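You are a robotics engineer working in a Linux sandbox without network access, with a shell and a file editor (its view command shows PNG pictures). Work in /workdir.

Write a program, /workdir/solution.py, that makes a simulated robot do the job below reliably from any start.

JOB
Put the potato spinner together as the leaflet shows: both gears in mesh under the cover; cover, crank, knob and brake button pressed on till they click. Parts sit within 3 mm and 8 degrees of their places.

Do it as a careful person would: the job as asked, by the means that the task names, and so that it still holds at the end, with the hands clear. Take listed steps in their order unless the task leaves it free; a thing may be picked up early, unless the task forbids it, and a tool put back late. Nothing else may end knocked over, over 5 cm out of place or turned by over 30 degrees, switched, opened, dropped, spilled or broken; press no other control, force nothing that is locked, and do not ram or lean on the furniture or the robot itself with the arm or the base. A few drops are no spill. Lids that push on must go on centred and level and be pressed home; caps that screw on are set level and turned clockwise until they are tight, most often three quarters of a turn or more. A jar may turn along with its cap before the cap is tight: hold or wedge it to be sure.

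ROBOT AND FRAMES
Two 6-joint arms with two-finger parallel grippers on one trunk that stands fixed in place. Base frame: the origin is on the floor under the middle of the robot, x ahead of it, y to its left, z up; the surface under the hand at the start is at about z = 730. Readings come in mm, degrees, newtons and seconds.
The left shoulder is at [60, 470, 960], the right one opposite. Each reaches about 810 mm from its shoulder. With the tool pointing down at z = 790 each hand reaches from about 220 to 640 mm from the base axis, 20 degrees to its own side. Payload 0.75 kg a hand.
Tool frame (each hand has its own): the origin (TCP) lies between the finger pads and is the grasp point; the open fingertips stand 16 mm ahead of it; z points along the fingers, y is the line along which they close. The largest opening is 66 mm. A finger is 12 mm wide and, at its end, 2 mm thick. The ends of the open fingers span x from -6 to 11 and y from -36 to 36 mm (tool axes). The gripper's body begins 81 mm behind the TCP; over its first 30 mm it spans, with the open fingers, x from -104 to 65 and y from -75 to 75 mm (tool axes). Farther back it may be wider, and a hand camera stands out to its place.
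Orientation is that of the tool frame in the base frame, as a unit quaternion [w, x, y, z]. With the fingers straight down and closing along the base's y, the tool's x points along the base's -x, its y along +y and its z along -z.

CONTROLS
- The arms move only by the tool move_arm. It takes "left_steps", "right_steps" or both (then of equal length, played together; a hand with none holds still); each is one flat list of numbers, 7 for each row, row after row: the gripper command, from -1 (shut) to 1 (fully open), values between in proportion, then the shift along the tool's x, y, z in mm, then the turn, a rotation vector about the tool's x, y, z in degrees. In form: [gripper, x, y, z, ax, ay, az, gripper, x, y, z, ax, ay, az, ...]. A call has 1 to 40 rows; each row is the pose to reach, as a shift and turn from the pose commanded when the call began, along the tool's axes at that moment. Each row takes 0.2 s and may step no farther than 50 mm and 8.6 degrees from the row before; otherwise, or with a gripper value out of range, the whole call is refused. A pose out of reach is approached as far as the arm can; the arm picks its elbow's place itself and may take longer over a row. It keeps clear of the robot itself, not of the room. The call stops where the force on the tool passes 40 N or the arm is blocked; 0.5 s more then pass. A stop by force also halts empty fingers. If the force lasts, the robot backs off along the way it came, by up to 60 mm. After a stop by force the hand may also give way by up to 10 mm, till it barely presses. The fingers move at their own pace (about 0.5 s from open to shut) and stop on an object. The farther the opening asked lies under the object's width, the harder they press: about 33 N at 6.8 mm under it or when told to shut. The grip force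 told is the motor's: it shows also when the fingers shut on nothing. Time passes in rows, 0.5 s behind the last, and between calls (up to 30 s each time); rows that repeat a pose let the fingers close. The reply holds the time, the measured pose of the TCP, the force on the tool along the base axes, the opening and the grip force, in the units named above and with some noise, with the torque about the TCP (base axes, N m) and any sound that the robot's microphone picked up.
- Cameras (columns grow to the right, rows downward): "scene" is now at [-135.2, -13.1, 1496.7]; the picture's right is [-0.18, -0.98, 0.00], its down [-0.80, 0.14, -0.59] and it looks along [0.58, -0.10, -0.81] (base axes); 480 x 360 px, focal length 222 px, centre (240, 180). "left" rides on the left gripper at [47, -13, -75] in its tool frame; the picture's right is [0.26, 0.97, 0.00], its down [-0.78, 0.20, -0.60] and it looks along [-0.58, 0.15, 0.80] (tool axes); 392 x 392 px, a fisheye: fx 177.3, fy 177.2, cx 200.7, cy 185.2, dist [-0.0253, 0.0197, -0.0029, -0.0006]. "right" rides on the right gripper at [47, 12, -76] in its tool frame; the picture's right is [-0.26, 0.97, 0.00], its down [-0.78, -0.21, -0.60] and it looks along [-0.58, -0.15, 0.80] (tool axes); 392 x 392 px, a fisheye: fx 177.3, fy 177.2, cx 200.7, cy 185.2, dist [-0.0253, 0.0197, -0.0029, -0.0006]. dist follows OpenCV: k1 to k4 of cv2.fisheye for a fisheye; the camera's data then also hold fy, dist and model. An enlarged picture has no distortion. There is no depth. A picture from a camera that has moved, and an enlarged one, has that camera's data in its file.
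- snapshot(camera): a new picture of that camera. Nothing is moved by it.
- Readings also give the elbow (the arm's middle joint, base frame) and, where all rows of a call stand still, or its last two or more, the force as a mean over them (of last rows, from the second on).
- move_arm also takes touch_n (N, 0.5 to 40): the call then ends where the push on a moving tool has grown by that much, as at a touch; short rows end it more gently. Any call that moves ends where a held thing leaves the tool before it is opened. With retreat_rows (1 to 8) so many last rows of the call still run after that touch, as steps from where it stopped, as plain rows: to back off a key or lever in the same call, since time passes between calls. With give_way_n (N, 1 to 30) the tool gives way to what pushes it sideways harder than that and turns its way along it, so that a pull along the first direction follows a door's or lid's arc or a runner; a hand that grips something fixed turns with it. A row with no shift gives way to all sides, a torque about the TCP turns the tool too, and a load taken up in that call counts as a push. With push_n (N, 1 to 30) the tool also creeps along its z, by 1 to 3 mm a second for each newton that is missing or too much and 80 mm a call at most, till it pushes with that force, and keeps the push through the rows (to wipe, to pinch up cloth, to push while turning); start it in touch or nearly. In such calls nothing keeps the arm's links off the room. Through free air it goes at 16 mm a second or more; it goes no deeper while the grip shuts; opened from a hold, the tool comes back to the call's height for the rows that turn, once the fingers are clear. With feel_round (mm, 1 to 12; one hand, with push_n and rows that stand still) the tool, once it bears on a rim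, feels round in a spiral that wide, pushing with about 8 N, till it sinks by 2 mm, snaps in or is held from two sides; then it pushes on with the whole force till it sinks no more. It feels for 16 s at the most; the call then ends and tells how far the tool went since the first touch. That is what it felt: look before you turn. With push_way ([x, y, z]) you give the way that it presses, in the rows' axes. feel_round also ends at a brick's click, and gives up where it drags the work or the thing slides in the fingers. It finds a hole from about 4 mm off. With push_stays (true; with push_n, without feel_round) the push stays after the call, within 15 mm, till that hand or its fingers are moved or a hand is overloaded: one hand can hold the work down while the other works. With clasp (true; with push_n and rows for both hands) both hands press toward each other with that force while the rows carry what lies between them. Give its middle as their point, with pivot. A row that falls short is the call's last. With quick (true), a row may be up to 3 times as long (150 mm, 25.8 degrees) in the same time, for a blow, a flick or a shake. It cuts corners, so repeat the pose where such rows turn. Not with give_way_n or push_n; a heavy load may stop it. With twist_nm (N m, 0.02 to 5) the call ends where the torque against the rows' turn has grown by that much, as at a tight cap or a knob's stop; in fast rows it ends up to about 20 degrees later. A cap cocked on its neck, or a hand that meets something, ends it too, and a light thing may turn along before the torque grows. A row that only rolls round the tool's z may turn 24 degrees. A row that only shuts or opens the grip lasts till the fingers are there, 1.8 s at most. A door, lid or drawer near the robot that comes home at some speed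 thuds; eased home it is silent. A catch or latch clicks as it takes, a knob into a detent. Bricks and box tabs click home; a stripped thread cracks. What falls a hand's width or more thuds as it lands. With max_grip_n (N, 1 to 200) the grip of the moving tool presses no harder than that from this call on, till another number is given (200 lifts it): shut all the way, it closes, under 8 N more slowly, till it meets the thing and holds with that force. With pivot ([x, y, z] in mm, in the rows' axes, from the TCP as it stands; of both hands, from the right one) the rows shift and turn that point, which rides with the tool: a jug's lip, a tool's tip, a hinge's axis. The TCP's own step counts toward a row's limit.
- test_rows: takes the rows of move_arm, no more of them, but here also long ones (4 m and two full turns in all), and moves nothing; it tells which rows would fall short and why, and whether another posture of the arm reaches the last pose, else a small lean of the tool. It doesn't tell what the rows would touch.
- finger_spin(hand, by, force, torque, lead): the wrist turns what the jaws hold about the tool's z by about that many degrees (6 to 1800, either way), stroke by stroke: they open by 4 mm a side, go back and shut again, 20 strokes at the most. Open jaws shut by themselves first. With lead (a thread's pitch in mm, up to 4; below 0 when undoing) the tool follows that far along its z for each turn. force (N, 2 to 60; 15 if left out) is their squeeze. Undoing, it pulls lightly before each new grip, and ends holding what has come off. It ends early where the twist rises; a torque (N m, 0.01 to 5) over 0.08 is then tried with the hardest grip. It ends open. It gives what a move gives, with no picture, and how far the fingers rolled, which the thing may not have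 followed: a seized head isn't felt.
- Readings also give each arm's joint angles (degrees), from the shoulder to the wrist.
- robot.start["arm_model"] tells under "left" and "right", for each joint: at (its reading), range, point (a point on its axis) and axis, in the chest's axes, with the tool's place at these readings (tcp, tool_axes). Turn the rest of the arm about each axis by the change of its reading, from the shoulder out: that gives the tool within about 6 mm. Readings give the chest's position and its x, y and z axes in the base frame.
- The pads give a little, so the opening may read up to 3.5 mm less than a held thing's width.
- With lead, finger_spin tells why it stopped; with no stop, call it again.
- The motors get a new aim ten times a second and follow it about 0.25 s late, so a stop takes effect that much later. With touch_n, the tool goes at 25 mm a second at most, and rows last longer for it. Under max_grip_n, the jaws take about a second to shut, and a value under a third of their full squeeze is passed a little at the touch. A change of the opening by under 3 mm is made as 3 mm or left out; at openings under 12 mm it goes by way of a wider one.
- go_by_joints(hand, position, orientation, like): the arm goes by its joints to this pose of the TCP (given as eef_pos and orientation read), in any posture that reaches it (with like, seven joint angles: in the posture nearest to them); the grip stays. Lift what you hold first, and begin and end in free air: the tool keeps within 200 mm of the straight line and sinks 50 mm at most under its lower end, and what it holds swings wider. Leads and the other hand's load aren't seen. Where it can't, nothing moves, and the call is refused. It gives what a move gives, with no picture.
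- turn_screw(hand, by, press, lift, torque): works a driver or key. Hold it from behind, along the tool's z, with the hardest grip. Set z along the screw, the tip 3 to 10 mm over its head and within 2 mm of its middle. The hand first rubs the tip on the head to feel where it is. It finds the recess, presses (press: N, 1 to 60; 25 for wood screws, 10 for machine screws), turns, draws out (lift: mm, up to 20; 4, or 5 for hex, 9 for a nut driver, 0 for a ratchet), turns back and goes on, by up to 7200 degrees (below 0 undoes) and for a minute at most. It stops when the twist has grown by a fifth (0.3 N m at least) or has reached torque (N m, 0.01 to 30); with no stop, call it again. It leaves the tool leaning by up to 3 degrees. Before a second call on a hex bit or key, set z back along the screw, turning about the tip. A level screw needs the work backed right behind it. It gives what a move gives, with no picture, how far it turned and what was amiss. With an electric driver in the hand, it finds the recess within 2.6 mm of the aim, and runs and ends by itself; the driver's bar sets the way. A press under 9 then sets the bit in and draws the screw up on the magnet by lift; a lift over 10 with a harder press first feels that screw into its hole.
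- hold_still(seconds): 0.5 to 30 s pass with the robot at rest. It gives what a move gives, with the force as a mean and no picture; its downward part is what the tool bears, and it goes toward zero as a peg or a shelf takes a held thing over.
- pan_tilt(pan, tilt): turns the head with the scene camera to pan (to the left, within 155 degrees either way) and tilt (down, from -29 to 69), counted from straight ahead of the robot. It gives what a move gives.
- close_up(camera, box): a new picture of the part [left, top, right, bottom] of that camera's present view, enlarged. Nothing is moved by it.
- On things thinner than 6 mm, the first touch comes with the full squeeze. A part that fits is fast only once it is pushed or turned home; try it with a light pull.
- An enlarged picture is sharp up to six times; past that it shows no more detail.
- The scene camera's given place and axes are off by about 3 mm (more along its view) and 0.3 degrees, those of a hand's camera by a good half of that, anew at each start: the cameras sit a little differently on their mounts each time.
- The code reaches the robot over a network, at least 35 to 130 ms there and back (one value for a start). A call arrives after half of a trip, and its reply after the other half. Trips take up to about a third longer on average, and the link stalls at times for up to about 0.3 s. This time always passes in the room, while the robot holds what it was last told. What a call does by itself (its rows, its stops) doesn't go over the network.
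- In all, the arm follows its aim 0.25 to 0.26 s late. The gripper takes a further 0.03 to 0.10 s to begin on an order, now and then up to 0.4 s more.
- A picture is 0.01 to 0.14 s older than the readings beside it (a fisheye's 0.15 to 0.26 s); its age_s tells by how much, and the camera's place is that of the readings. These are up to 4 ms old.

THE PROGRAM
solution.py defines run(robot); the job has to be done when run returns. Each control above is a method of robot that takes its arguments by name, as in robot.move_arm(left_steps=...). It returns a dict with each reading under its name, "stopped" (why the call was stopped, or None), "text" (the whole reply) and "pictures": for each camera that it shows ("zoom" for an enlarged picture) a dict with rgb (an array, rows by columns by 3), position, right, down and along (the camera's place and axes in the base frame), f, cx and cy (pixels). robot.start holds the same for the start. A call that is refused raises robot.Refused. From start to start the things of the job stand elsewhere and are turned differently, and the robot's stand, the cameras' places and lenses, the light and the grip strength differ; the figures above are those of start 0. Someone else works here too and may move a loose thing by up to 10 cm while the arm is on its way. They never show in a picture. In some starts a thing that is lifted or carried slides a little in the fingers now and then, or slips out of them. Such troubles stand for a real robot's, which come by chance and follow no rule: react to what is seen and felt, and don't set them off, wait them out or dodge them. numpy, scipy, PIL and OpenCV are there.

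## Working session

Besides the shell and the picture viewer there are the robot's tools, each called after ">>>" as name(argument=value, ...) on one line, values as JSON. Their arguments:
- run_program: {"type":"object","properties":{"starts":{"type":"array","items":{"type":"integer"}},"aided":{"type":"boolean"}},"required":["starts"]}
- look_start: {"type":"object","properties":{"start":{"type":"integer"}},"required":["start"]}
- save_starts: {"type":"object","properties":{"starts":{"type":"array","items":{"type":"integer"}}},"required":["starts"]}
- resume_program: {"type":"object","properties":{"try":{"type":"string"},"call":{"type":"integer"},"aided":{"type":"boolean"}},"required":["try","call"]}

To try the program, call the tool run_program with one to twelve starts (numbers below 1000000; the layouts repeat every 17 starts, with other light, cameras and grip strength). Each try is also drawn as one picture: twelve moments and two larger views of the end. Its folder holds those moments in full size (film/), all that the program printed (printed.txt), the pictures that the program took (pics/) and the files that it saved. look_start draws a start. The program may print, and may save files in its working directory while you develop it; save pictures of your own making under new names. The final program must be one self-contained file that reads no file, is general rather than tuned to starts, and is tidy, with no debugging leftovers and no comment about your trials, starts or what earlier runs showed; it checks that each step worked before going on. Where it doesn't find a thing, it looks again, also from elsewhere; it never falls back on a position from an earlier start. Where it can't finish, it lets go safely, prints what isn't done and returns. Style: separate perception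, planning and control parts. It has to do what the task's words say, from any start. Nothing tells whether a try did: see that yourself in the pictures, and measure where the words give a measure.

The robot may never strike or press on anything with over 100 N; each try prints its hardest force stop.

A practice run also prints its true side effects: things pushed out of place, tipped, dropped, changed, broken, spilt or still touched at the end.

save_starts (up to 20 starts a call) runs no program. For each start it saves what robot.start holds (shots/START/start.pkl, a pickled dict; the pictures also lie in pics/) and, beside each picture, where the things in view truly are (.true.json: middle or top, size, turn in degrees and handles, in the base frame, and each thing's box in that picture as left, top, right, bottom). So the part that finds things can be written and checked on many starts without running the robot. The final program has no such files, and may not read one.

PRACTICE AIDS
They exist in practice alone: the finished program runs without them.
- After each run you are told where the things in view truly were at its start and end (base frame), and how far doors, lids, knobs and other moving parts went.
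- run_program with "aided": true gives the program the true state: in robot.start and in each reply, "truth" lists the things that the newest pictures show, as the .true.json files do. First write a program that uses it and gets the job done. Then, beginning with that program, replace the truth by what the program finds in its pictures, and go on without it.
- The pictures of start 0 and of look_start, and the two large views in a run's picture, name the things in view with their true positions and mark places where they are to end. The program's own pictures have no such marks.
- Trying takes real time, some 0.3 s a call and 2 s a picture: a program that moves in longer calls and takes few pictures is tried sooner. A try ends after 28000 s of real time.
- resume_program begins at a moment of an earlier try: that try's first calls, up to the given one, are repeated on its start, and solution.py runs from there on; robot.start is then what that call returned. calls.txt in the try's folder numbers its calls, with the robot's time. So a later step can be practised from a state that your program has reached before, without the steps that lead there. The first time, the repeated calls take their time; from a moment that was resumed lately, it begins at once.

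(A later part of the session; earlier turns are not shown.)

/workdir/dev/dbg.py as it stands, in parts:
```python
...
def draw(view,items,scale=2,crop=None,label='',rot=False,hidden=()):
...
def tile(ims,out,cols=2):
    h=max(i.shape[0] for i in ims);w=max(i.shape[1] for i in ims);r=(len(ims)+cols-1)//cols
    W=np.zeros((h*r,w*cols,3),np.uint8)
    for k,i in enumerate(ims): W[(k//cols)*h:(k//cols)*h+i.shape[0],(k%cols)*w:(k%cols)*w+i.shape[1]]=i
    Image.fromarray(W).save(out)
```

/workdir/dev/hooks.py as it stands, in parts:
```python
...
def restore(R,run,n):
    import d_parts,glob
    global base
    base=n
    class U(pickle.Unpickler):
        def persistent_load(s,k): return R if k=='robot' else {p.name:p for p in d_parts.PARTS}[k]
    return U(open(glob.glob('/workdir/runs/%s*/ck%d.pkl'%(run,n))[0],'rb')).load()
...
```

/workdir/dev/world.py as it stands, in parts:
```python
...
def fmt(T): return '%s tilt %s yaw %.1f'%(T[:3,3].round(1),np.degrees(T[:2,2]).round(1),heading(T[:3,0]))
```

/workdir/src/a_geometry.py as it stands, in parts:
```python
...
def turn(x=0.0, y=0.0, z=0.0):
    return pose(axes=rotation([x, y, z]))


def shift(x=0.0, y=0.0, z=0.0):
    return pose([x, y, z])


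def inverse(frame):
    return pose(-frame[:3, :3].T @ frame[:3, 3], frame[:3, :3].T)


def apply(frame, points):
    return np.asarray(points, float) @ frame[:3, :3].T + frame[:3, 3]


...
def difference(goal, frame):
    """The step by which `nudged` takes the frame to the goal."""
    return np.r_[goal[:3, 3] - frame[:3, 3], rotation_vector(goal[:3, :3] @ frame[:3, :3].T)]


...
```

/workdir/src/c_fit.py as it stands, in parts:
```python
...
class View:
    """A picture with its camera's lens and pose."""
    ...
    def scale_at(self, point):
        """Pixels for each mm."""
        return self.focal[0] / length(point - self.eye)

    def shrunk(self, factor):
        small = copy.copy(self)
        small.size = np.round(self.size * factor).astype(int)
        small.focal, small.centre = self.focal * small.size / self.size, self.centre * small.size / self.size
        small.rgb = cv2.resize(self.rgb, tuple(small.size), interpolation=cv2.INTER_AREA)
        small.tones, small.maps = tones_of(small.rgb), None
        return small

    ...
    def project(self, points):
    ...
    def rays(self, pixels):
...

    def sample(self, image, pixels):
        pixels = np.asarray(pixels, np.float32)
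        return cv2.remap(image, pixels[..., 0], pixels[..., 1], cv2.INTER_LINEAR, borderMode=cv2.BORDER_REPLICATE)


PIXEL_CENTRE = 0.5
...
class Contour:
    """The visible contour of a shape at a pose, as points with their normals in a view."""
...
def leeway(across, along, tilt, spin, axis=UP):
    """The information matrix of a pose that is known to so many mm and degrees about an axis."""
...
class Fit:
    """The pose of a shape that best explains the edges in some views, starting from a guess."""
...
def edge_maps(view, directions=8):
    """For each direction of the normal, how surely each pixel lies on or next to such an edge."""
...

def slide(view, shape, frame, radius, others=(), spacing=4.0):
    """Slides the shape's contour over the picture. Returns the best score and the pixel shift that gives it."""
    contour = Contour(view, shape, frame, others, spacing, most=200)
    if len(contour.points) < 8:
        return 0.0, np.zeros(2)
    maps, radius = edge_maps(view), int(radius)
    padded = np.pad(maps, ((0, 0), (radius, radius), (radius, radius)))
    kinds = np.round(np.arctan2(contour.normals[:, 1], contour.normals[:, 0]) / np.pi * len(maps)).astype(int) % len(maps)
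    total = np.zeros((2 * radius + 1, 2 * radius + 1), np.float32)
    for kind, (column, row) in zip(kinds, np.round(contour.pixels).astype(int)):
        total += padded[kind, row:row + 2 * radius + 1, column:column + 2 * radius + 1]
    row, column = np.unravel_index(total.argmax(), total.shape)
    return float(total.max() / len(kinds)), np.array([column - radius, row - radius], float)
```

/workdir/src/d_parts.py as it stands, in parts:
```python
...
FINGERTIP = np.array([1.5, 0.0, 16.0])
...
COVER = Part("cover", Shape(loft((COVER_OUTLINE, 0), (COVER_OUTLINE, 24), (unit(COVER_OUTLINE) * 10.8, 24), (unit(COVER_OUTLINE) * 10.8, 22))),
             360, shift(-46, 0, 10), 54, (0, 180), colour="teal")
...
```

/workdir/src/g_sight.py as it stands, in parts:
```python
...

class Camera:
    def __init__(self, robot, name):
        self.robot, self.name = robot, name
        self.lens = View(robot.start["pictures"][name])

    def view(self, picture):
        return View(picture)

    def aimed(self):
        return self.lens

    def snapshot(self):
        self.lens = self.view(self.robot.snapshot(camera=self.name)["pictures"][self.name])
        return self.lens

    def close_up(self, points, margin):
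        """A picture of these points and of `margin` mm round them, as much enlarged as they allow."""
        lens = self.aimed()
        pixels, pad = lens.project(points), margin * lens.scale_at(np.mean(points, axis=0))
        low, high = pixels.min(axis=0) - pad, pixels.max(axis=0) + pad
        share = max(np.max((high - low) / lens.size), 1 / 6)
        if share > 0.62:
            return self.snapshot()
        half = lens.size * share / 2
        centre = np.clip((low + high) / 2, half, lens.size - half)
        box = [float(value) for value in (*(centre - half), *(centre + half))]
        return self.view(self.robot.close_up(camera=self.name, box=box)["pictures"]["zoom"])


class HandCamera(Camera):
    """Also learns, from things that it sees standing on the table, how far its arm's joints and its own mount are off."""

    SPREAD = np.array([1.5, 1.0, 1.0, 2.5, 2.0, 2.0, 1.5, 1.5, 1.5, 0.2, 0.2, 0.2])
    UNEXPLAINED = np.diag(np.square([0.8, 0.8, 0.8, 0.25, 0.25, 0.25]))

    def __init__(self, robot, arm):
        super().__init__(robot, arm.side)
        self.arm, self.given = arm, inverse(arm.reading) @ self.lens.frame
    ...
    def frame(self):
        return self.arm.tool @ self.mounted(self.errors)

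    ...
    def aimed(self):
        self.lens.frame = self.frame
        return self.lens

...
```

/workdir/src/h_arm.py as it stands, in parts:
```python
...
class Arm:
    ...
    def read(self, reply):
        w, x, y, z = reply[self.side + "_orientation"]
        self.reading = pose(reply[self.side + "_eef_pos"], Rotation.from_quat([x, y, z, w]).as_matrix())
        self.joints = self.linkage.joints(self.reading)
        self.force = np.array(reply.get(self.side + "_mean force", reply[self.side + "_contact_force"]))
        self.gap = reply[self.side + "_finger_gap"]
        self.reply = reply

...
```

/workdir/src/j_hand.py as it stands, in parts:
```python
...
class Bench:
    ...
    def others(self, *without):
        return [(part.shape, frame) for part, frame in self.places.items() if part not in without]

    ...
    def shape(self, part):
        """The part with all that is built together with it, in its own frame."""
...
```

```bash
cd /workdir && cat dev/ex.py dev/hooks.py dev/world.py dev/rec.py dev/vs.py dev/dbg.py dev/pfit.py dev/maps.py dev/t13.py solution.py
```

```text
from rec import *
from j_hand import *
from world import *
def seat_of(B,step,like):
    nominal=B.places[step.base]@step.seat
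    return step.part.twin(levelled(nominal),like)
def take(R,B,H,step,under=True,preview=False):
    L={s:h.arm.linkage for s,h in H.items()};p=step.part
    for k in range(3):
        rel=B.relief(p)
        m=next_move(L,rel,p,B.places[p],[levelled(B.places[step.base]@step.seat)],free_stops(L,rel,p));P('MOVE',p.name,m.side,m.final,'%.1f'%m.cost,fmt(m.source@m.hold),'>',fmt(m.goal@m.hold))
        h=H[m.side];o=[x for x in H.values() if x is not h][0]
        if abs(o.arm.tool[1,3])<440:o.park()
        if preview and m.final:
            h.arm.opening=66;h.travel(raised(m.goal@m.hold,40));h.sight(step.base,6,6)
        h.pick(p,m.source,m.hold)
        if m.final:break
        h.travel(h.goal(m.goal,30));h.sight_load();h.arm.lower(h.goal(m.goal,-8),resistance=6);P(fmt(h.carried));h.let_go();B.note(p,settled(B.places[p],m.goal))
    if under:dev.underside(h,o)
    return h,m
def approach(R,B,h,m,step,look=True):
    base=LID if LID in B.built else step.base
    h.travel(h.goal(seat_of(B,step,m.goal),step.entry+45));h.sight_load()
    if look:h.sight(base,6)
    h.arm.lower(h.goal(seat_of(B,step,m.goal),step.entry+10))
    if look:h.sight(base)
    h.sight_load()
def down(R,B,h,m,step,force=8):
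    S=seat_of(B,step,m.goal);a=h.arm;dev.verbose=False
    for i in range(40):
        a.correct(h.goal(S),2.5);d=a.miss(h.goal(S));P('   miss',d.round(1),'F',a.force.round(0))
        if a.force[2]>force or a.reply['stopped']:break
def finish(R,B,h,m,step):
    p=step.part;h.sight_load();P(dev.scene(R,[h.carried[:3,3]],70))
    h.arm.push(-h.arm.force[2]/2.2);h.let_go();nominal=B.places[step.base]@step.seat
    B.note(p,settled(p.twin(B.places[p],nominal),nominal));h.sight(LID if LID in B.built else step.base);h.sight(p)
    P('REL',fmt(inverse(B.places[step.base])@B.places[p]));B.built.append(p)
    dev.truth(R,*[k for k,v in NAMES.items() if v in B.built])
import sys,re,numpy as np,cv2
from rec import P
verbose=False;count=0;base=0
def moved(arm):
    r=arm.reply;extra=[l for l in r['text'].split('\n') if not re.match(r'(time_s|left[_ ]|right[_ ]|chest|head pan|truth)',l)]
    if verbose: P('   ',len(arm.robot.log)+base,arm.side[0],arm.tool[:3,3].round(1),'F',arm.force.round(0),'gap',arm.gap,'lag',arm.lag.round(1),*extra)
    elif extra: P('   ',len(arm.robot.log)+base,arm.side[0],*extra)
def note(*a): P(*a)
def show(label,view,*items,hidden=()):
    global count
    from dbg import draw,Image
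    count+=1
    Image.fromarray(draw(view,list(items),1.3,label='%d %s'%(count,label),rot=bool(view.blockers),hidden=hidden)).save('v%03d.jpg'%count,quality=90)
    return 'v%d'%count
def call(hand): return len(hand.arm.robot.log)+base
def sighted(hand,part,views,shape,fit,others):
    from world import fmt,difference
    ids=[show(part.name+' %.2f'%fit.score,v,(shape,fit.frame),hidden=others) for v in views]
    P(call(hand),hand.arm.side[0],'sight',part.name,*ids,'score %.2f n %d'%(fit.score,fit.count),fmt(fit.frame),'d',difference(fit.frame,hand.bench.places[part]).round(1))
def learnt(hand,part):
    from world import fmt
    P('      ->',fmt(hand.bench.places[part]),'err',hand.camera.errors.round(1))
def held(hand,view,fit):
    from world import fmt,difference
    P(call(hand),hand.arm.side[0],'held',hand.load.name,show('held %.2f'%fit.score,view,(hand.load.shape,fit.frame)),'score %.2f n %d'%(fit.score,fit.count),fmt(fit.frame),'d',difference(fit.frame,hand.carried).round(1))
import pickle,io
def checkpoint(state,R,label=''):
    import d_parts
    n=len(R.log)+base
    class K(pickle.Pickler):
        def persistent_id(s,o):
            if o is R: return 'robot'
            if isinstance(o,d_parts.Part): return o.name
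    K(open('ck%d.pkl'%n,'wb')).dump(state);P('== checkpoint',n,label)
def restore(R,run,n):
    import d_parts,glob
    global base
    base=n
    class U(pickle.Unpickler):
        def persistent_load(s,k): return R if k=='robot' else {p.name:p for p in d_parts.PARTS}[k]
    return U(open(glob.glob('/workdir/runs/%s*/ck%d.pkl'%(run,n))[0],'rb')).load()
def scene(R,points,margin,label='scene',items=()):
    from g_sight import Camera,View
    import pickle
    c=Camera.__new__(Camera);c.robot=R;c.name='scene';c.lens=View(pickle.load(open('/workdir/shots/0/start.pkl','rb'))['pictures']['scene'])
    if not hasattr(scene,'lens'): scene.lens=c.snapshot()
    c.lens=scene.lens
    return show(label,c.close_up(np.array(points),margin),*items)
def truth(R,*names):
    for n in names:
        t=R.truth.get(n)
        if t:P('   truth',n,t['centre'],'yaw',t['yaw'],'tilt',t['tilt'],t['foot_top_z'])
def underside(h,o):
    from world import shift,turn,DOWN,apply,fmt,unit,UP
    from f_space import strain
    global verbose
    v=verbose;verbose=False;sg=1 if h.arm.side=='left' else -1;back=h.arm.tool;h.arm.straight(shift(z=80)@back);q=h.arm.joints+h.arm.offsets
    C=[shift(390,90*sg,960)@turn(z=az*sg)@turn(y=-l)@DOWN@turn(z=r) for az in(-48,-70) for l in(50,62,70) for r in range(-150,151,30)]
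    C=[T for T in C if np.isfinite(strain(h.arm.linkage,T))]
    T=max(C,key=lambda T:-(T@h.grasp)[:3,2]@[0,-sg,0.2]);h.arm.follow([h.arm.linkage.joints(T)])
    c=apply(h.carried,h.load.shape.middle)
    C=[shift(*c)@turn(z=az*sg)@turn(y=-l)@DOWN@shift(30,0,-120) for az in range(50,120,10) for l in range(30,80,5)]
    C=[T for T in C if np.isfinite(strain(o.arm.linkage,T)) and T[2,3]>840]
    T=max(C,key=lambda T:-h.carried[:3,2]@unit(apply(T,[47,0,-75])-c));o.arm.opening=66;o.travel(T)
    view=o.camera.close_up(apply(h.carried,h.load.shape.points),12)
    P('underside',show('under',view),fmt(h.carried))
    pickle.dump((view,h.carried),open('under_%s.pkl'%(h.load.name),'wb'))
    o.park();h.arm.follow([q]);verbose=v
from dbg import *
from d_parts import *
NAMES={'spinner bowl':BOWL,'spinner basket':BASKET,'spinner lid':LID,'small gear':SMALL_GEAR,'large gear':LARGE_GEAR,'gear cover':COVER,'spinner crank':CRANK,'crank knob':KNOB,'brake button':BUTTON}
def tpose(t):
    p=NAMES[t['name']];T=pose([t['centre'][0],t['centre'][1],730])@turn(z=t['yaw'])
    if p is COVER:T=T@shift(15.4)
    if p is CRANK:T=T@shift(-21)
    return T@p.rest
def places_of(tr): return {NAMES[k]:tpose(t) for k,t in tr.items() if k in NAMES}
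def fmt(T): return '%s tilt %s yaw %.1f'%(T[:3,3].round(1),np.degrees(T[:2,2]).round(1),heading(T[:3,0]))
import pickle,sys,builtins,numpy as np
sys.path[:0]=['/workdir/src','/workdir/dev']
np.set_printoptions(precision=2,suppress=True,linewidth=190)
class Rec:
    "records every call"
    def __init__(s,robot):
        s._r=robot;s.start=robot.start;s.Refused=robot.Refused;s.log=[];s.truth={};s._note(robot.start)
    def _note(s,r):
        for t in r.get('truth') or []: s.truth[t['name']]=t
    def __getattr__(s,n):
        if n.startswith('_'): raise AttributeError(n)
        f=getattr(s._r,n)
        def g(**k):
            r=f(**k);s.log.append((n,k,r));s._note(r);return r
        return g
    def save(s): pickle.dump(dict(start=s.start,log=s.log),open('log.pkl','wb'))
_out=None
def P(*a):
    global _out
    if _out is None:_out=open('out.txt','w')
    print(*a,file=_out,flush=True)
from dbg import *
import glob
d=sorted(glob.glob('/workdir/runs/%s*'%sys.argv[1]))[-1];ids=[]
for a in sys.argv[2:]:
    ids+=list(range(int(a.split('-')[0]),int(a.split('-')[-1])+1))
ims=[np.array(Image.open(f)) for f in ['%s/v%03d.jpg'%(d,i) for i in ids] if glob.glob(f)]
if len(ims)>6: ims=[cv2.resize(i,None,fx=.75,fy=.75,interpolation=cv2.INTER_AREA) for i in ims]
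tile(ims,'/workdir/pics/a.png',4 if len(ims)>6 else min(3,len(ims)))
import sys; sys.path[:0]=['/workdir/src','/workdir/dev']
from c_fit import *
import pickle
from PIL import Image
np.set_printoptions(precision=2,suppress=True,linewidth=170)
def draw(view,items,scale=2,crop=None,label='',rot=False,hidden=()):
    im=cv2.resize(view.rgb,None,fx=scale,fy=scale,interpolation=cv2.INTER_CUBIC)
    cols=[(255,0,255),(0,255,0),(255,255,0),(0,128,255),(255,0,0),(255,255,255)]
    for i,(s,T) in enumerate(items):
        c=Contour(view,s,T,[x for j,x in enumerate(items) if j!=i]+list(hidden),spacing=4,most=3000)
        for p in c.pixels:
            q=(p+.5)*scale-.5
            cv2.circle(im,(int(q[0]*16),int(q[1]*16)),12,cols[i%6],-1,cv2.LINE_AA,4)
    if crop is not None: im=im[int(crop[1]*scale):int(crop[3]*scale),int(crop[0]*scale):int(crop[2]*scale)]
    if rot: im=im[::-1,::-1]
    im=np.ascontiguousarray(im)
    if label: cv2.putText(im,label,(4,14),0,.45,(255,255,0),1,cv2.LINE_AA)
    return im
def tile(ims,out,cols=2):
    h=max(i.shape[0] for i in ims);w=max(i.shape[1] for i in ims);r=(len(ims)+cols-1)//cols
    W=np.zeros((h*r,w*cols,3),np.uint8)
    for k,i in enumerate(ims): W[(k//cols)*h:(k//cols)*h+i.shape[0],(k%cols)*w:(k%cols)*w+i.shape[1]]=i
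    Image.fromarray(W).save(out)
from dbg import *
def pfit(build,p,obs,fixed=(),sig0=1.5,stages=(8,5,4,3,3,2.5),priors=None):
    "obs: list of (view,T). returns params, poses"
    p=dict(p);p0=dict(p);keys=[k for k in p if k not in fixed];Ts=[T.copy() for v,T in obs];T0=[T.copy() for T in Ts]
    n=len(keys)+6*len(obs)
    for st in stages:
        s=build(p);cs=[];idx=[]
        for (v,_),T in zip(obs,Ts):
            c=Contour(v,s,T,spacing=2,most=1500);c.find_edges(np.ceil(st));cs.append(c);idx.append((s.last[0][c.keep],s.last[1][c.keep]))
        pts=lambda s,i:s.start[idx[i][0]]+(s.end-s.start)[idx[i][0]]*idx[i][1][:,None]
        J=[np.zeros((len(c.points),n)) for c in cs]
        for a,k in enumerate(keys):
            q=dict(p);q[k]+=0.003;s2=build(q)
            if len(s2.start)!=len(s.start):print('topology',k);continue
            for i,c in enumerate(cs):
                J[i][:,a]=np.sum((c.view.project(apply(Ts[i],pts(s2,i)))-c.pixels)*c.normals,1)/0.003
        for i,c in enumerate(cs):J[i][:,len(keys)+6*i:len(keys)+6*i+6]=c.gradient(Ts[i])
        J=np.concatenate(J)
        for sg in np.geomspace(st/2,st/4,4):
            s=build(p)
            for i,c in enumerate(cs):c.points=pts(s,i)
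            m,t=map(np.concatenate,zip(*[c.match(T,sg) for c,T in zip(cs,Ts)]))
            w=t/sg**2/5
            H=J.T@(J*w[:,None]);g=J.T@(w*m)
            for a,k in enumerate(keys):H[a,a]+=1/sig0**2;g[a]+=(p0[k]-p[k])/sig0**2
            for i in range(len(obs)):
                o=len(keys)+6*i;Pm=leeway(20,20,4,4) if priors is None else priors[i];H[o:o+6,o:o+6]+=Pm;g[o:o+6]+=Pm@difference(T0[i],Ts[i])
            d=np.linalg.solve(H,g)
            for a,k in enumerate(keys):p[k]+=d[a]
            Ts=[nudged(T,d[len(keys)+6*i:][:6]) for i,T in enumerate(Ts)]
    sd=np.sqrt(np.diag(np.linalg.inv(H)))
    print('score %.2f rms %.2f'%(t.mean(),np.sqrt((t*m*m).sum()/t.sum())),' '.join('%s=%.2f(%.2f)'%(k,p[k],sd[a]) for a,k in enumerate(keys)))
    return p,Ts
def locate0(v,s,T,yaws=(0,),R=160,scales=(0.93,1,1.07)):
    best=None
    for a in yaws:
      for k in scales:
        T1=pose(T[:3,3],rotation([0,0,a])@T[:3,:3])
        T1[:3,3]=v.eye+(T1[:3,3]-v.eye)*k
        sc,d=slide(v,s,T1,R)
        if best is None or sc>best[0]:best=(sc,d,T1,a)
    sc,d,T1,a=best
    c=v.project(T1[:3,3]);T1[:3,3]=v.eye+v.rays(c+d)*length(T1[:3,3]-v.eye)
    return T1
from dbg import *
import json,glob
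def truth(n):
    d={}
    for f in sorted(glob.glob('/workdir/shots/%d/pics/000_*.true.json'%n)):
        for t in json.load(open(f))['things']: d[t['name']]=t
    return d
if __name__=='__main__':
    ims=[]
    for n in range(17):
        d=truth(n);im=np.full((260,440,3),255,np.uint8);s=.36
        px=lambda x,y:(int(200-y*s),int(255-(x-150)*s))
        for sy in (470,-470):
            for D in (560,630,700): cv2.circle(im,px(60,sy),int(D*s),(200,200,255) if sy>0 else (255,200,200),1,cv2.LINE_AA)
        cv2.line(im,px(200,600),px(200,-700),(0,0,0),1)
        for k,t in d.items():
            c=t['centre'];a=np.radians(t['yaw']);u=np.array([np.cos(a),np.sin(a)])
            col={'large gear':(255,120,0),'small gear':(200,200,0),'gear cover':(0,160,140),'crank knob':(0,160,140),'brake button':(255,0,0),'spinner crank':(0,0,0)}.get(k,(90,90,90))
            if k in('gear cover','spinner crank') or not(k.startswith('spinner') or k.endswith('gear') or k in('crank knob','brake button')):
                sz=t['size'];hx,hy=(sz[0]/2,sz[1]/2) if t['tilt']<45 else (sz[2]/2,sz[0]/2)
                P=[px(*(np.array(c[:2])+u*hx*i+np.array([-u[1],u[0]])*hy*j)) for i,j in((1,1),(1,-1),(-1,-1),(-1,1))]
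                cv2.polylines(im,[np.array(P)],True,col,1,cv2.LINE_AA)
            else: cv2.circle(im,px(*c[:2]),int(t['size'][0]/2*s),col,1,cv2.LINE_AA)
            if k in('gear cover','spinner crank','crank knob','spinner lid'): cv2.line(im,px(*c[:2]),px(*(np.array(c[:2])+u*50)),col,1,cv2.LINE_AA)
        cv2.putText(im,str(n),(4,14),0,.5,(0,0,0));cv2.rectangle(im,(0,0),(439,259),(0,0,0));ims.append(im)
        print(n,' '.join('%s(%d,%d,%d)'%(k.split()[-1][:4] if 'gear' not in k[4:] else k[:5],*t['centre'][:2],t['yaw']) for k,t in d.items()))
    tile(ims,'/workdir/pics/a.png',4)
from world import *
from i_plan import *
from maps import truth
import time
for n in range(17):
    st=pickle.load(open('/workdir/shots/%d/start.pkl'%n,'rb'));L={s:Linkage(st,s) for s in('left','right')}
    pl=places_of(truth(n));cleared=np.concatenate([apply(T,p.skin) for p,T in pl.items()])
    t=time.time();h=easiest_heading(L,pl);S=seats(pl,shift(*pl[BOWL][:3,3])@turn(z=h));o=[]
    for step in LEAFLET:
        p=step.part;s=''
        for k in range(3):
            rel=Relief({q:T for q,T in pl.items() if q is not p},cleared)
            m=next_move(L,rel,p,pl[p],[S[p]],free_stops(L,rel,p))
            if m is None: s+='NONE';break
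            tl=lambda T:angle_between(-(T@m.hold)[:3,2],UP)
            s+=('%.1f '%m.cost if k==0 else '')+'%s%d>%d,'%(m.side[0],round(tl(m.source)),round(tl(m.goal)));pl[p]=m.goal
            if m.final:break
        pl[p]=S[p];o.append(p.name[:3]+' '+s)
    print(n,h,' | '.join(o),'%.0fs'%(time.time()-t))
import sys; sys.path.insert(0,'/workdir/dev')
from ex import *
def run(robot):
    R=Rec(robot);B,H=dev.restore(R,'018',253)
    B.note(LID,settled(B.places[LID],shift(z=828)))
    try:
        for step in LEAFLET[2:5]:
            h,m=take(R,B,H,step,under=step.part not in(SMALL_GEAR,LARGE_GEAR))
            approach(R,B,h,m,step,look=step.part is not LID)
            dev.checkpoint((B,H,m),R)
            down(R,B,h,m,step);finish(R,B,h,m,step)
            dev.checkpoint((B,H),R)
    finally: R.save()
```

View /workdir/start0/pics/000_scene.png

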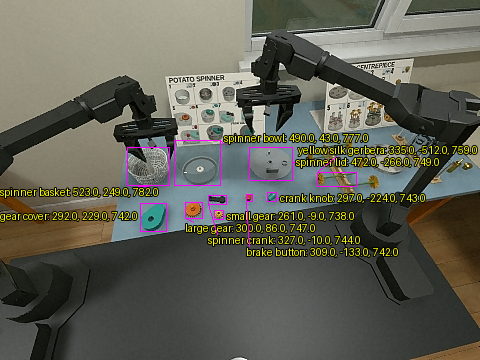

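```bash
cd /workdir && sed -n '/checkpoint 389/,$p' runs/020_start0/out.txt | cut -c1-220; ls runs/020_start0 | head -80; cat shots/0/pics/000_scene.true.json | head -c 3000
```

```text
== checkpoint 389 
MOVE cover left False 3.8 [320.7 208.7 756. ] tilt [ 0. -0.] yaw 147.2 > [279.  126.7 756. ] tilt [-0. -0.] yaw 15.0
391 l sight cover v23 score 0.84 n 123 [279.1 234.9 728.4] tilt [0.8 0.2] yaw 146.8 d [-1.7  0.5 -1.6 -0.2  0.8 -0.4]
      -> [279.2 234.8 728.5] tilt [0.8 0.2] yaw 146.8 err [ 1.5  0.3 -0.8 -2.5  1.6 -0.3  0.  -0.  -0.5  0.  -0.  -0. ]
400 l sight cover v24 score 0.85 n 115 [279.2 234.1 728.5] tilt [1.2 0.5] yaw 146.9 d [-0.  -0.6 -0.  -0.3  0.4  0.1]
      -> [278.9 234.4 728.7] tilt [1.2 0.4] yaw 147.0 err [ 1.5  0.3 -0.7 -2.5  1.5 -0.4  0.  -0.  -0.9  0.  -0.  -0. ]
down [-0.65  0.56 -0.44 -0.34  0.33 -0.11] [-3.7  3.1  3.1]
gap 50.4
413 l held cover v25 score 0.66 n 126 [281.4 234.1 749.4] tilt [2.  2.3] yaw 146.4 d [ 1.2 -0.4 -1.6 -1.6  0.9 -0.5]
416 l held cover v26 score 0.62 n 124 [323.1 141.3 766. ] tilt [0.1 0.4] yaw 15.4 d [-1.8 -0.1  0.2 -0.2  0.3  0.2]
[324.8 138.4 727.6] tilt [ 0.  -0.3] yaw 15.3
MOVE cover left True 1.2 [282.7 126.9 757.6] tilt [-18.9  -5.2] yaw 15.3 > [465.7   3.9 854.6] tilt [ 12.2 -15.3] yaw 128.5
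430 l sight cover v27 score 0.85 n 86 [325.1 138.6 728.7] tilt [-0.   0.1] yaw 15.8 d [ 0.2  0.2 -1.3 -0.1 -0.   0.5]
      -> [325.  138.7 728.8] tilt [-0.   0.1] yaw 15.8 err [ 1.5  0.3 -0.7 -2.5  1.5 -0.4 -0.  -0.  -1.   0.  -0.  -0. ]
439 l sight cover v28 score 0.81 n 122 [325.5 139.  728.8] tilt [-0.3  0.2] yaw 16.0 d [ 0.5  0.4  0.  -0.1 -0.2  0.2]
      -> [325.3 139.3 728.9] tilt [-0.2  0.2] yaw 16.0 err [ 1.5  0.3 -0.6 -2.5  1.5 -0.4 -0.1 -0.  -1.2  0.  -0.  -0. ]
down [-0.11  0.17  0.86  0.02  0.18  0.1 ] [0.  0.1 2.7]
gap 51.8
454 l held cover v29 score 0.53 n 131 [323.4 141.  747.1] tilt [ 3.1 -1.8] yaw 15.4 d [-0.5 -0.4 -2.9  1.7  3.1 -0.6]
underside v30 [ 373.6   51.  1003.8] tilt [-13.1  55.7] yaw -161.9
471 l held cover v31 score 0.40 n 121 [439.3  40.8 884.3] tilt [ 3.8 -2.1] yaw 128.2 d [-1.4  4.  -4.   2.1  3.9  0.6]
472 l sight lid v32 score 0.57 n 67 [466.2   2.8 826.9] tilt [0.  0.4] yaw 128.4 d [-0.7  0.5 -0.4  0.3 -0.3 -0.1]
      -> [466.2   2.8 826.9] tilt [0.  0.4] yaw 128.4 err [ 1.4  0.3 -0.6 -2.5  1.5 -0.4 -0.1 -0.  -1.1  0.  -0.  -0. ]
483 l sight lid v33 score 0.57 n 201 [466.3   2.3 826.6] tilt [0.1 0.3] yaw 127.8 d [ 0.1 -0.5 -0.4  0.1  0.1 -0.6]
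      -> [466.4   2.3 826.7] tilt [0.1 0.3] yaw 127.7 err [ 1.4  0.3 -0.6 -2.4  1.5 -0.4 -0.2 -0.  -1.1 -0.  -0.  -0. ]
484 l held cover v34 score 0.38 n 120 [436.7  38.8 852.4] tilt [-0.5 -0.5] yaw 128.9 d [-0.9 -0.   1.3  0.5 -0.5  0.4]
== checkpoint 484 
   miss [ -0.7  -1.1 -25.5  -0.1   0.6  -0.7] F [ 4. -6.  1.]
   miss [ -0.3  -1.  -25.2   0.2   0.2  -0.6] F [-2.  1. -0.]
   miss [ -1.1   0.2 -24.9   0.4   0.4  -0.4] F [ 3. -4.  1.]
   miss [ -1.8   0.5 -24.5   0.5   0.6  -0.3] F [ 2. -4.  2.]
   miss [ -0.7  -0.8 -23.5   0.2   0.3  -0.1] F [ 2. -1.  2.]
   miss [ -0.8  -0.6 -22.1   0.3   0.3  -0.1] F [ 0. -2.  4.]
   miss [ -0.7  -0.3 -20.    0.4   0.4  -0.1] F [ 1. -2.  2.]
   miss [ -0.8  -0.7 -17.2   0.2   0.4  -0. ] F [ 1. -1.  2.]
   miss [ -0.6  -0.8 -14.7   0.2   0.2   0.1] F [ 2. -1.  2.]
   miss [ -0.9  -0.2 -13.6   0.3   0.4  -0. ] F [-2.  5.  5.]
   miss [ -1.6   0.8 -12.5   0.5   0.6   0. ] F [-0.  1.  5.]
   miss [ -1.4   0.9 -10.7   0.4   0.6   0. ] F [-2.  4.  4.]
   miss [ -1.8   1.8 -10.2   0.6   0.7  -0.1] F [-2.  5.  7.]
   miss [ -1.8   1.9 -10.    0.6   0.8  -0.1] F [ 2. -2.  9.]
499 l held cover v35 score 0.35 n 121 [438.7  37.5 839.8] tilt [-0.3 -4.3] yaw 128.9 d [-1.5  1.   3.2  4.9  0.5  1. ]
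v36
510 l sight lid v37 score 0.65 n 341 [465.6   3.4 826.8] tilt [-0.5  0.9] yaw 127.7 d [-0.8  1.1  0.1 -0.7 -0.6 -0. ]
      -> [465.6   3.4 826.9] tilt [-0.5  0.9] yaw 127.6 err [ 1.4  0.3 -0.6 -2.4  1.5 -0.3 -0.3  0.  -1.   0.   0.  -0. ]
511 l sight cover v38 score 0.28 n 136 [439.7  30.7 827.2] tilt [-0.3  0.1] yaw 131.6 d [ 1.1 -7.   0.6  0.2 -0.4  2.9]
REL [43.6  0.5  0.4] tilt [-0.8 -0.1] yaw 1.0
   truth spinner bowl [463.0, 0.0, 777.0] yaw -7.0 tilt 0 [730.0, 824.0]
   truth spinner basket [464.0, 1.0, 793.0] yaw -52.0 tilt 0 [740.0, 846.0]
   truth spinner lid [465.0, 1.0, 835.0] yaw 128.0 tilt 0 [816.0, 854.0]
   truth small gear [465.0, 1.0, 840.0] yaw 127.0 tilt 0 [832.0, 848.0]
   truth large gear [438.0, 37.0, 849.0] yaw 126.0 tilt 0 [832.0, 866.0]
   truth gear cover [440.0, 30.0, 856.0] yaw 127.0 tilt 2 [842.0, 870.0]
== checkpoint 511 
calls.txt
ck299.pkl
ck324.pkl
ck362.pkl
ck389.pkl
ck484.pkl
ck511.pkl
film
film.png
log.pkl
out.txt
pics
printed.txt
solution.py
under_cover.pkl
v001.jpg
v002.jpg
v003.jpg
v004.jpg
v005.jpg
v006.jpg
v007.jpg
v008.jpg
v009.jpg
v010.jpg
v011.jpg
v012.jpg
v013.jpg
v014.jpg
v015.jpg
v016.jpg
v017.jpg
v018.jpg
v019.jpg
v020.jpg
v021.jpg
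v022.jpg
v023.jpg
v024.jpg
v025.jpg
v026.jpg
v027.jpg
v028.jpg
v029.jpg
v030.jpg
v031.jpg
v032.jpg
v033.jpg
v034.jpg
v035.jpg
v036.jpg
v037.jpg
v038.jpg
{"time_s": 0.0, "things": [{"name": "spinner bowl", "centre": [490.0, 43.0, 777.0], "size": [184.0, 184.0, 94.0], "yaw": -91.0, "tilt": 0, "foot_top_z": [730.0, 824.0], "box": [174, 140, 220, 185]}, {"name": "spinner basket", "centre": [523.0, 249.0, 782.0], "size": [160.0, 160.0, 104.0], "yaw": 83.0, "tilt": 0, "foot_top_z": [730.0, 834.0], "box": [127, 147, 169, 185]}, {"name": "spinner lid", "centre": [472.0, -266.0, 749.0], "size": [190.0, 190.0, 38.0], "yaw": -7.0, "tilt": 0, "foot_top_z": [730.0, 768.0], "box": [249, 147, 292, 180]}, {"name": "small gear", "centre": [261.0, -9.0, 738.0], "size": [34.0, 34.0, 16.0], "yaw": 25.0, "tilt": 0, "foot_top_z": [730.0, 746.0], "box": [214, 210, 223, 219]}, {"name": "large gear", "centre": [300.0, 86.0, 747.0], "size": [64.0, 64.0, 34.0], "yaw": -168.0, "tilt": 0, "foot_top_z": [730.0, 764.0], "box": [185, 202, 202, 218]}, {"name": "gear cover", "centre": [292.0, 229.0, 742.0], "size": [108.0, 77.0, 24.0], "yaw": 146.0, "tilt": 0, "foot_top_z": [730.0, 754.0], "box": [140, 203, 166, 231]}, {"name": "spinner crank", "centre": [327.0, -10.0, 744.0], "size": [68.0, 26.0, 28.0], "yaw": 74.0, "tilt": 0, "foot_top_z": [730.0, 758.0], "box": [208, 195, 226, 204]}, {"name": "crank knob", "centre": [297.0, -224.0, 743.0], "size": [27.0, 27.0, 34.0], "yaw": 121.0, "tilt": 84, "foot_top_z": [727.0, 758.0], "box": [267, 192, 276, 201]}, {"name": "brake button", "centre": [309.0, -133.0, 742.0], "size": [24.0, 24.0, 24.0], "yaw": -158.0, "tilt": 0, "foot_top_z": [730.0, 754.0], "box": [246, 194, 252, 201]}, {"name": "yellow silk gerbera", "centre": [335.0, -512.0, 759.0], "size": [57.0,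 60.0, 164.0], "yaw": 106.0, "tilt": 90, "foot_top_z": [730.0, 787.0], "box": [317, 172, 356, 186]}]}
```

```bash
cd /workdir && python dev/vs.py 020 25 26 29 30 31 34 35 36 38
```

```text
(no output)
```

View /workdir/pics/a.png

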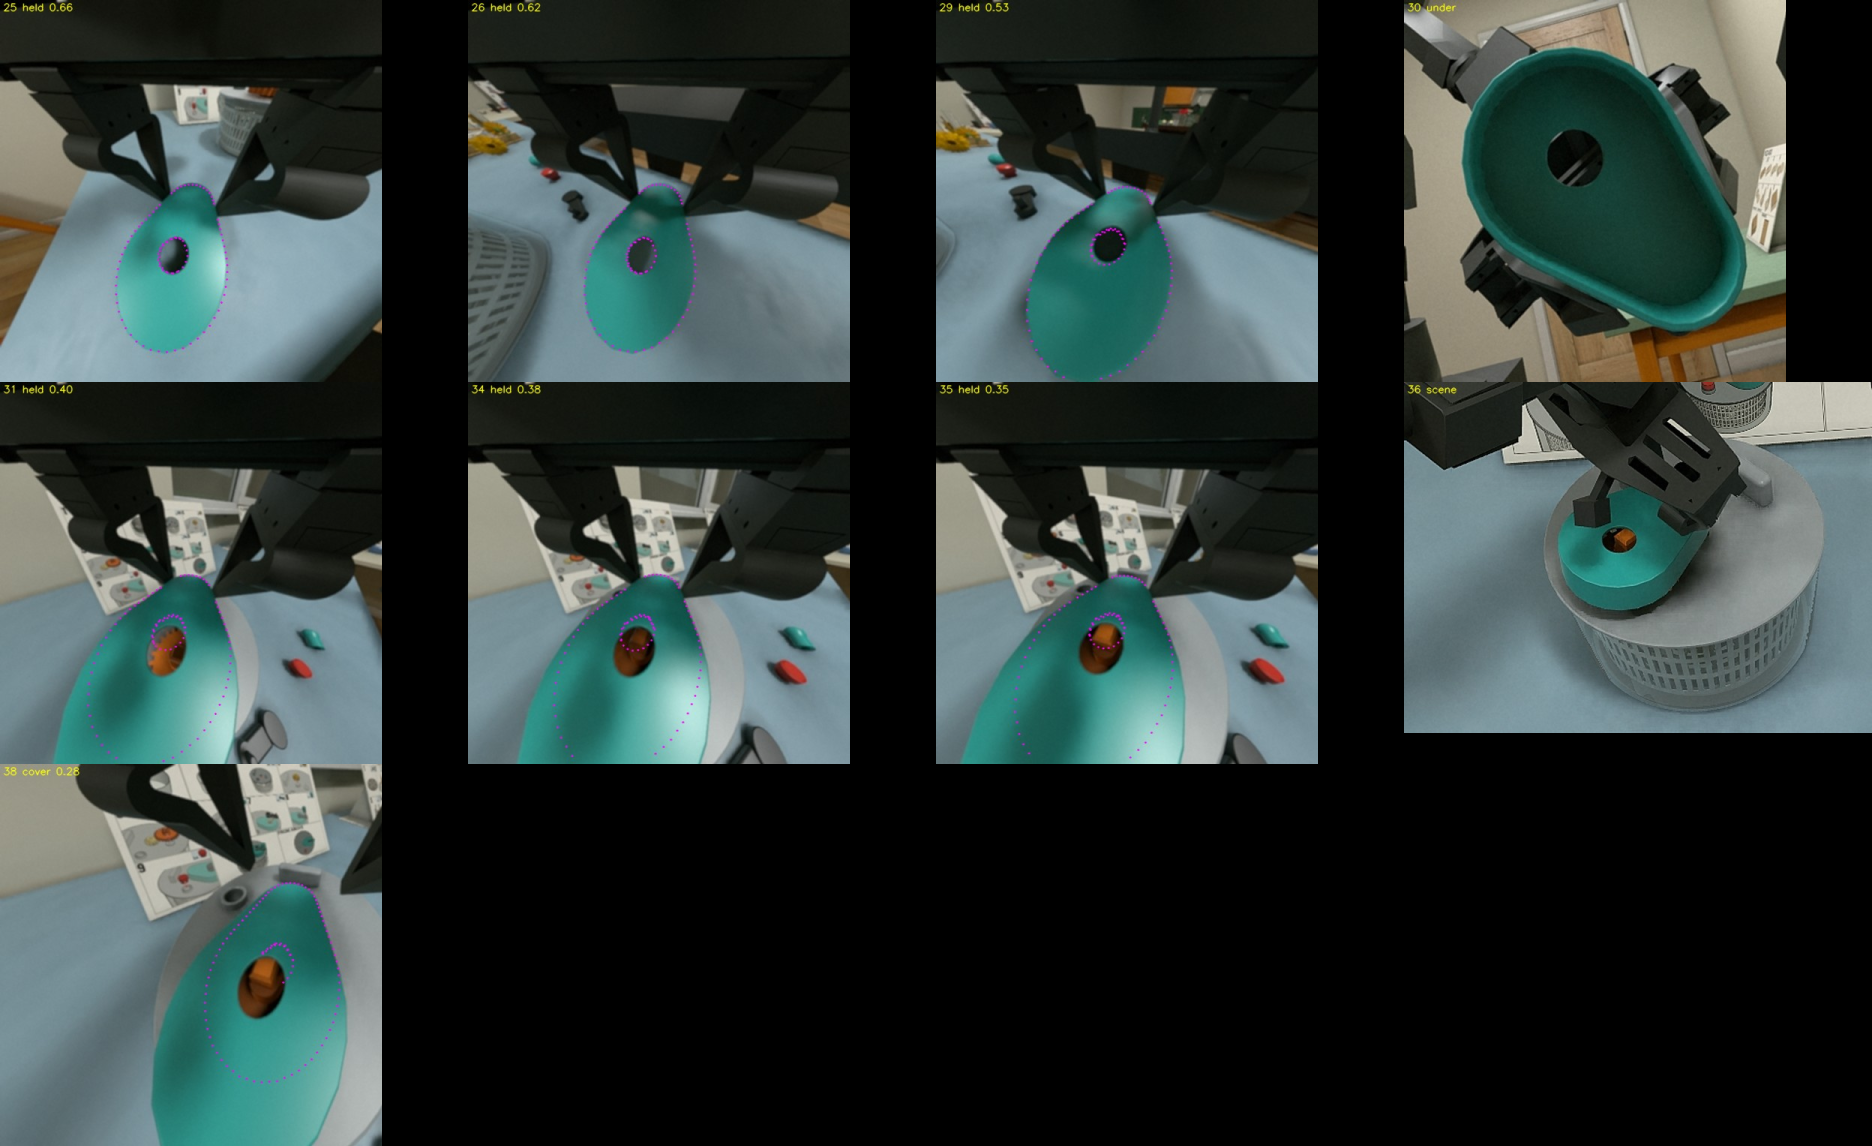

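```bash
cd /workdir && cat > dev/t14.py <<'E'
from ex import *
import pickle
lg=pickle.load(open('/workdir/runs/020_start0/log.pkl','rb'))
# check how the zoom's bbox derives from the box
lens=View(lg['start']['pictures']['left']) if 'left' in lg['start'].get('pictures',{}) else View(pickle.load(open('/workdir/shots/0/start.pkl','rb'))['pictures']['left'])
lens.frame=np.eye(4)
for n,k,r in lg['log']:
    if n=='close_up' and k['camera']=='left':
        z=r['pictures']['zoom'];l,t,rr,b=k['box']
        s=np.linspace(0,1,21);edge=np.r_[np.c_[l+(rr-l)*s,0*s+t],np.c_[l+(rr-l)*s,0*s+b],np.c_[0*s+l,t+(b-t)*s],np.c_[0*s+rr,t+(b-t)*s]]
        d=lens.rays(edge-.5);u=d[:,:2]/d[:,2:]
        d=lens.rays(np.array([[l,t],[l,b],[rr,t],[rr,b]])-.5);c=d[:,:2]/d[:,2:]
        print(np.round(k['box']),z['rgb'].shape[:2],'f %.0f'%z['f'],np.round([-z['cx']/z['f'],-z['cy']/z['f'],(392-z['cx'])/z['f'],(392-z['cy'])/z['f']],3),np.r_[u.min(0),u.max(0)].round(3),np.r_[c.min(0),c.max(0)].round(3))
print(lg['start'].keys())
E
python dev/t14.py | tail -18
```

```text
[ 85.  32. 301. 247.] (392, 392) f 187 [-1.16 -1.6   0.94  0.5 ] [-1.16 -1.54  0.94  0.44] [-1.16 -1.54  0.94  0.44]
[137.  79. 264. 206.] (392, 392) f 453 [-0.43 -0.73  0.43  0.13] [-0.43 -0.73  0.43  0.12] [-0.43 -0.73  0.43  0.12]
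[137.  79. 263. 205.] (392, 392) f 454 [-0.44 -0.73  0.43  0.13] [-0.44 -0.73  0.43  0.12] [-0.44 -0.73  0.43  0.12]
[ 86.  33. 297. 244.] (392, 392) f 195 [-1.12 -1.55  0.89  0.47] [-1.13 -1.5   0.88  0.41] [-1.13 -1.5   0.88  0.41]
[146.  66. 256. 177.] (392, 392) f 494 [-0.39 -0.84  0.4  -0.05] [-0.39 -0.84  0.39 -0.05] [-0.39 -0.84  0.39 -0.05]
[145.   3. 303. 161.] (392, 392) f 145 [-0.55 -2.14  2.15  0.55] [-0.55 -2.14  1.2  -0.14] [-0.55 -2.14  1.2  -0.14]
[119.   0. 320. 201.] (392, 392) f 91 [-2.14 -2.14  2.15  2.15] [-0.9  -2.54  1.64  0.11] [-0.9  -2.54  1.64  0.11]
[109.   0. 339. 229.] (392, 392) f 91 [-2.14 -2.14  2.15  2.15] [-1.05 -3.    2.23  0.33] [-1.05 -3.    2.23  0.33]
[112.   0. 336. 225.] (392, 392) f 91 [-2.14 -2.14  2.15  2.15] [-1.01 -2.94  2.15  0.29] [-1.01 -2.94  2.15  0.29]
[131.   0. 303. 173.] (392, 392) f 91 [-2.14 -2.14  2.15  2.15] [-0.74 -2.27  1.26 -0.07] [-0.74 -2.27  1.26 -0.08]
[121.   0. 333. 211.] (392, 392) f 91 [-2.14 -2.14  2.15  2.15] [-0.87 -2.82  2.01  0.19] [-0.87 -2.82  2.01  0.19]
[108.   0. 345. 237.] (392, 392) f 91 [-2.14 -2.14  2.15  2.15] [-1.08 -3.23  2.51  0.4 ] [-1.08 -3.23  2.51  0.4 ]
[110.   0. 344. 233.] (392, 392) f 91 [-2.14 -2.14  2.15  2.15] [-1.04 -3.18  2.45  0.37] [-1.04 -3.18  2.45  0.37]
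[ 88.   0. 319. 231.] (392, 392) f 91 [-2.14 -2.14  2.15  2.15] [-1.47 -2.51  1.6   0.32] [-1.47 -2.51  1.6   0.32]
[121.   0. 343. 223.] (392, 392) f 91 [-2.14 -2.14  2.15  2.15] [-0.88 -3.17  2.44  0.28] [-0.88 -3.17  2.44  0.28]
[118.   0. 345. 227.] (392, 392) f 91 [-2.14 -2.14  2.15  2.15] [-0.92 -3.23  2.51  0.32] [-0.92 -3.23  2.51  0.32]
[139.   0. 315. 176.] (392, 392) f 141 [-0.64 -2.14  2.15  0.64] [-0.64 -2.44  1.5  -0.06] [-0.64 -2.44  1.5  -0.06]
dict_keys(['stopped', 'text', 'time_s', 'left_eef_pos', 'left_orientation', 'left_contact_force', 'left_wrist_torque', 'left_finger_gap', 'left_grip_force', 'left_joint angles', 'left_elbow', 'right_eef_pos', 'right_orientation', 'right_contact_force', 'right_wrist_torque', 'right_finger_gap', 'right_grip_force', 'right_joint angles', 'right_elbow', 'chest position', 'chest axes', 'head pan, tilt', 'taken', 'truth', 'pictures', 'arm_model'])
```

```bash
cd /workdir && python - <<'E'
import re
s=open('src/g_sight.py').read()
old=s[s.index('    def close_up(self, points, margin):'):s.index('class HandCamera')]
new='''    def close_up(self, points, margin):
        """A picture of these points and of `margin` mm round them, as much enlarged as they allow."""
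        lens = self.aimed()
        local = apply(inverse(lens.frame), points)
        depth = np.maximum(local[:, 2:], 1.0)
        low, high = ((local[:, :2] - margin) / depth).min(axis=0), ((local[:, :2] + margin) / depth).max(axis=0)
        share = max(np.max((high - low) * lens.focal / lens.size), 1 / 6)
        box = lens.box_for((low + high) / 2 + np.outer([-0.5, 0.5], lens.size / lens.focal * share))
        if share > 0.8 or np.any(box[1] - box[0] < 12):
            return self.snapshot()
        return self.view(self.robot.close_up(camera=self.name, box=box.ravel().tolist())["pictures"]["zoom"])


'''
s=s.replace(old,new)
old=s[s.index('class Camera:'):]
s=s.replace(old,'''def search_in_grip(view, shape, tool, frame, prior, others):
    """The best fit of a shape that may have slid and turned between the fingers."""
    scale = view.scale_at(apply(frame, shape.middle))
    factor = min(1.0, (26 + shape.radius / 3) / (shape.radius * scale))
    coarse, tip = view.shrunk(factor), tool @ shift(*FINGERTIP)
    slides = np.linspace(-14, 14, 2 * int(6 * scale * factor) + 5)
    guesses = np.array([tip @ shift(x, 0, z) @ turn(y=angle) @ inverse(tip) @ frame
                        for angle in range(-24, 25, 4) for x in slides for z in slides])
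    merits, fits = rate(coarse, shape, frame, guesses, others), []
    for _ in range(4):
        guess = guesses[merits.argmax()]
        merits[np.linalg.norm(guesses[:, :3, 3] - guess[:3, 3], axis=1) + 30 * np.abs(guesses - guess)[:, :3, :3].max(axis=(1, 2)) < 5] = -1
        rough = Fit([coarse], shape, guess, prior, others, reach=4).frame
        fits.append(Fit([view], shape, rough, prior, others, reach=max(4.0, 1.5 / factor)))
    return max(fits, key=lambda fit: fit.score)


'''+old)
open('src/g_sight.py','w').write(s)
s=open('src/c_fit.py').read()
s=s.replace('''    def sample(self, image''','''    def box_for(self, corners):
        """The box of pixels that spans two corners of the undistorted picture, whose focal length is 1."""
        box = corners.copy()
        for _ in range(12):
            grid = np.stack(np.meshgrid(*np.linspace(*box, 9).T), axis=-1).reshape(-1, 2)
            rays = self.rays(grid * self.focal + self.centre - PIXEL_CENTRE) @ self.frame[:3, :3]
            flat = rays[:, :2] / np.maximum(rays[:, 2:], 0.3)
            box += (corners - [flat.min(axis=0), flat.max(axis=0)]) / (1 + np.abs(corners).max() ** 2)
        return np.clip(box * self.focal + self.centre, 0, self.size)

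    def sample(self, image''')
s=s.replace('''def slide(view''','''def edge_kinds(contour, maps):
    return np.round(np.arctan2(contour.normals[:, 1], contour.normals[:, 0]) / np.pi * len(maps)).astype(int) % len(maps)


def rate(view, shape, frame, guesses, others=()):
    """How well the contour that the shape has at one pose lies on edges at each of many poses near it."""
    contour, maps = Contour(view, shape, frame, others, 2.5, most=80), edge_maps(view)
    pixels = view.project(contour.points @ np.swapaxes(guesses[:, :3, :3], 1, 2) + guesses[:, None, :3, 3])
    columns, rows = np.moveaxis(np.clip(np.round(pixels).astype(int), 0, view.size - 1), -1, 0)
    return maps[edge_kinds(contour, maps), rows, columns].sum(axis=1) / max(1, len(contour.points))


def slide(view''')
s=s.replace('''    kinds = np.round(np.arctan2(contour.normals[:, 1], contour.normals[:, 0]) / np.pi * len(maps)).astype(int) % len(maps)
    total''','''    kinds = edge_kinds(contour, maps)
    total''')
open('src/c_fit.py','w').write(s)
E
cat > dev/t15.py <<'E'
from ex import *
import pickle,time
lg=pickle.load(open('/workdir/runs/020_start0/log.pkl','rb'))
class R: pass
B,H,m=dev.restore(R,'020',484);h=H['left']
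n,k,r=lg['log'][484-253-1];print(n,k)
view=h.camera.view(list(r['pictures'].values())[0]);frame=h.carried
t=time.time()
fit=search_in_grip(view,COVER.shape,h.arm.tool,frame,leeway(4,4,4,4),B.others());print(time.time()-t,fit.score,fmt(fit.frame),difference(fit.frame,frame),h.arm.gap)
print('grip in part',apply(inverse(fit.frame)@h.arm.tool,FINGERTIP),apply(inverse(frame)@h.arm.tool,FINGERTIP))
tile([draw(view,[(COVER.shape,fit.frame)],rot=True)],'/workdir/pics/a.png',1)
lens=h.camera.aimed()
for c in([[-.4,-.7],[.4,.1]],[[-.2,-1.6],[1.4,0]],[[.8,-1.4],[1.2,-1]]):
    b=lens.box_for(np.array(c));g=np.stack(np.meshgrid(*np.linspace(*b,9).T),-1).reshape(-1,2);d=lens.rays(g-.5)@lens.frame[:3,:3];u=d[:,:2]/d[:,2:];print(b.ravel(),u.min(0),u.max(0))
E
python dev/t15.py
```

```text
close_up {'camera': 'left', 'box': [120.94485749296697, 0.0, 343.4811469321339, 222.53628943916698]}
0.32671213150024414 0.8056587798886016 [430.5  44.2 854.6] tilt [-4.9 -0.6] yaw 129.7 [-6.19  5.4   2.23  0.05 -4.4   0.94] 45.7
grip in part [-59.22   0.48  13.  ] [-50.45   1.75  18.  ]
[141.48  81.62 259.92 202.15] [-0.4 -0.7] [0.4 0.1]
[175.3   35.55 331.72 182.45] [-0.2 -1.6] [ 1.4  -0.02]
[392. 392.   0.   0.] [  -6.32 -133.13] [137.44   6.88]
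```

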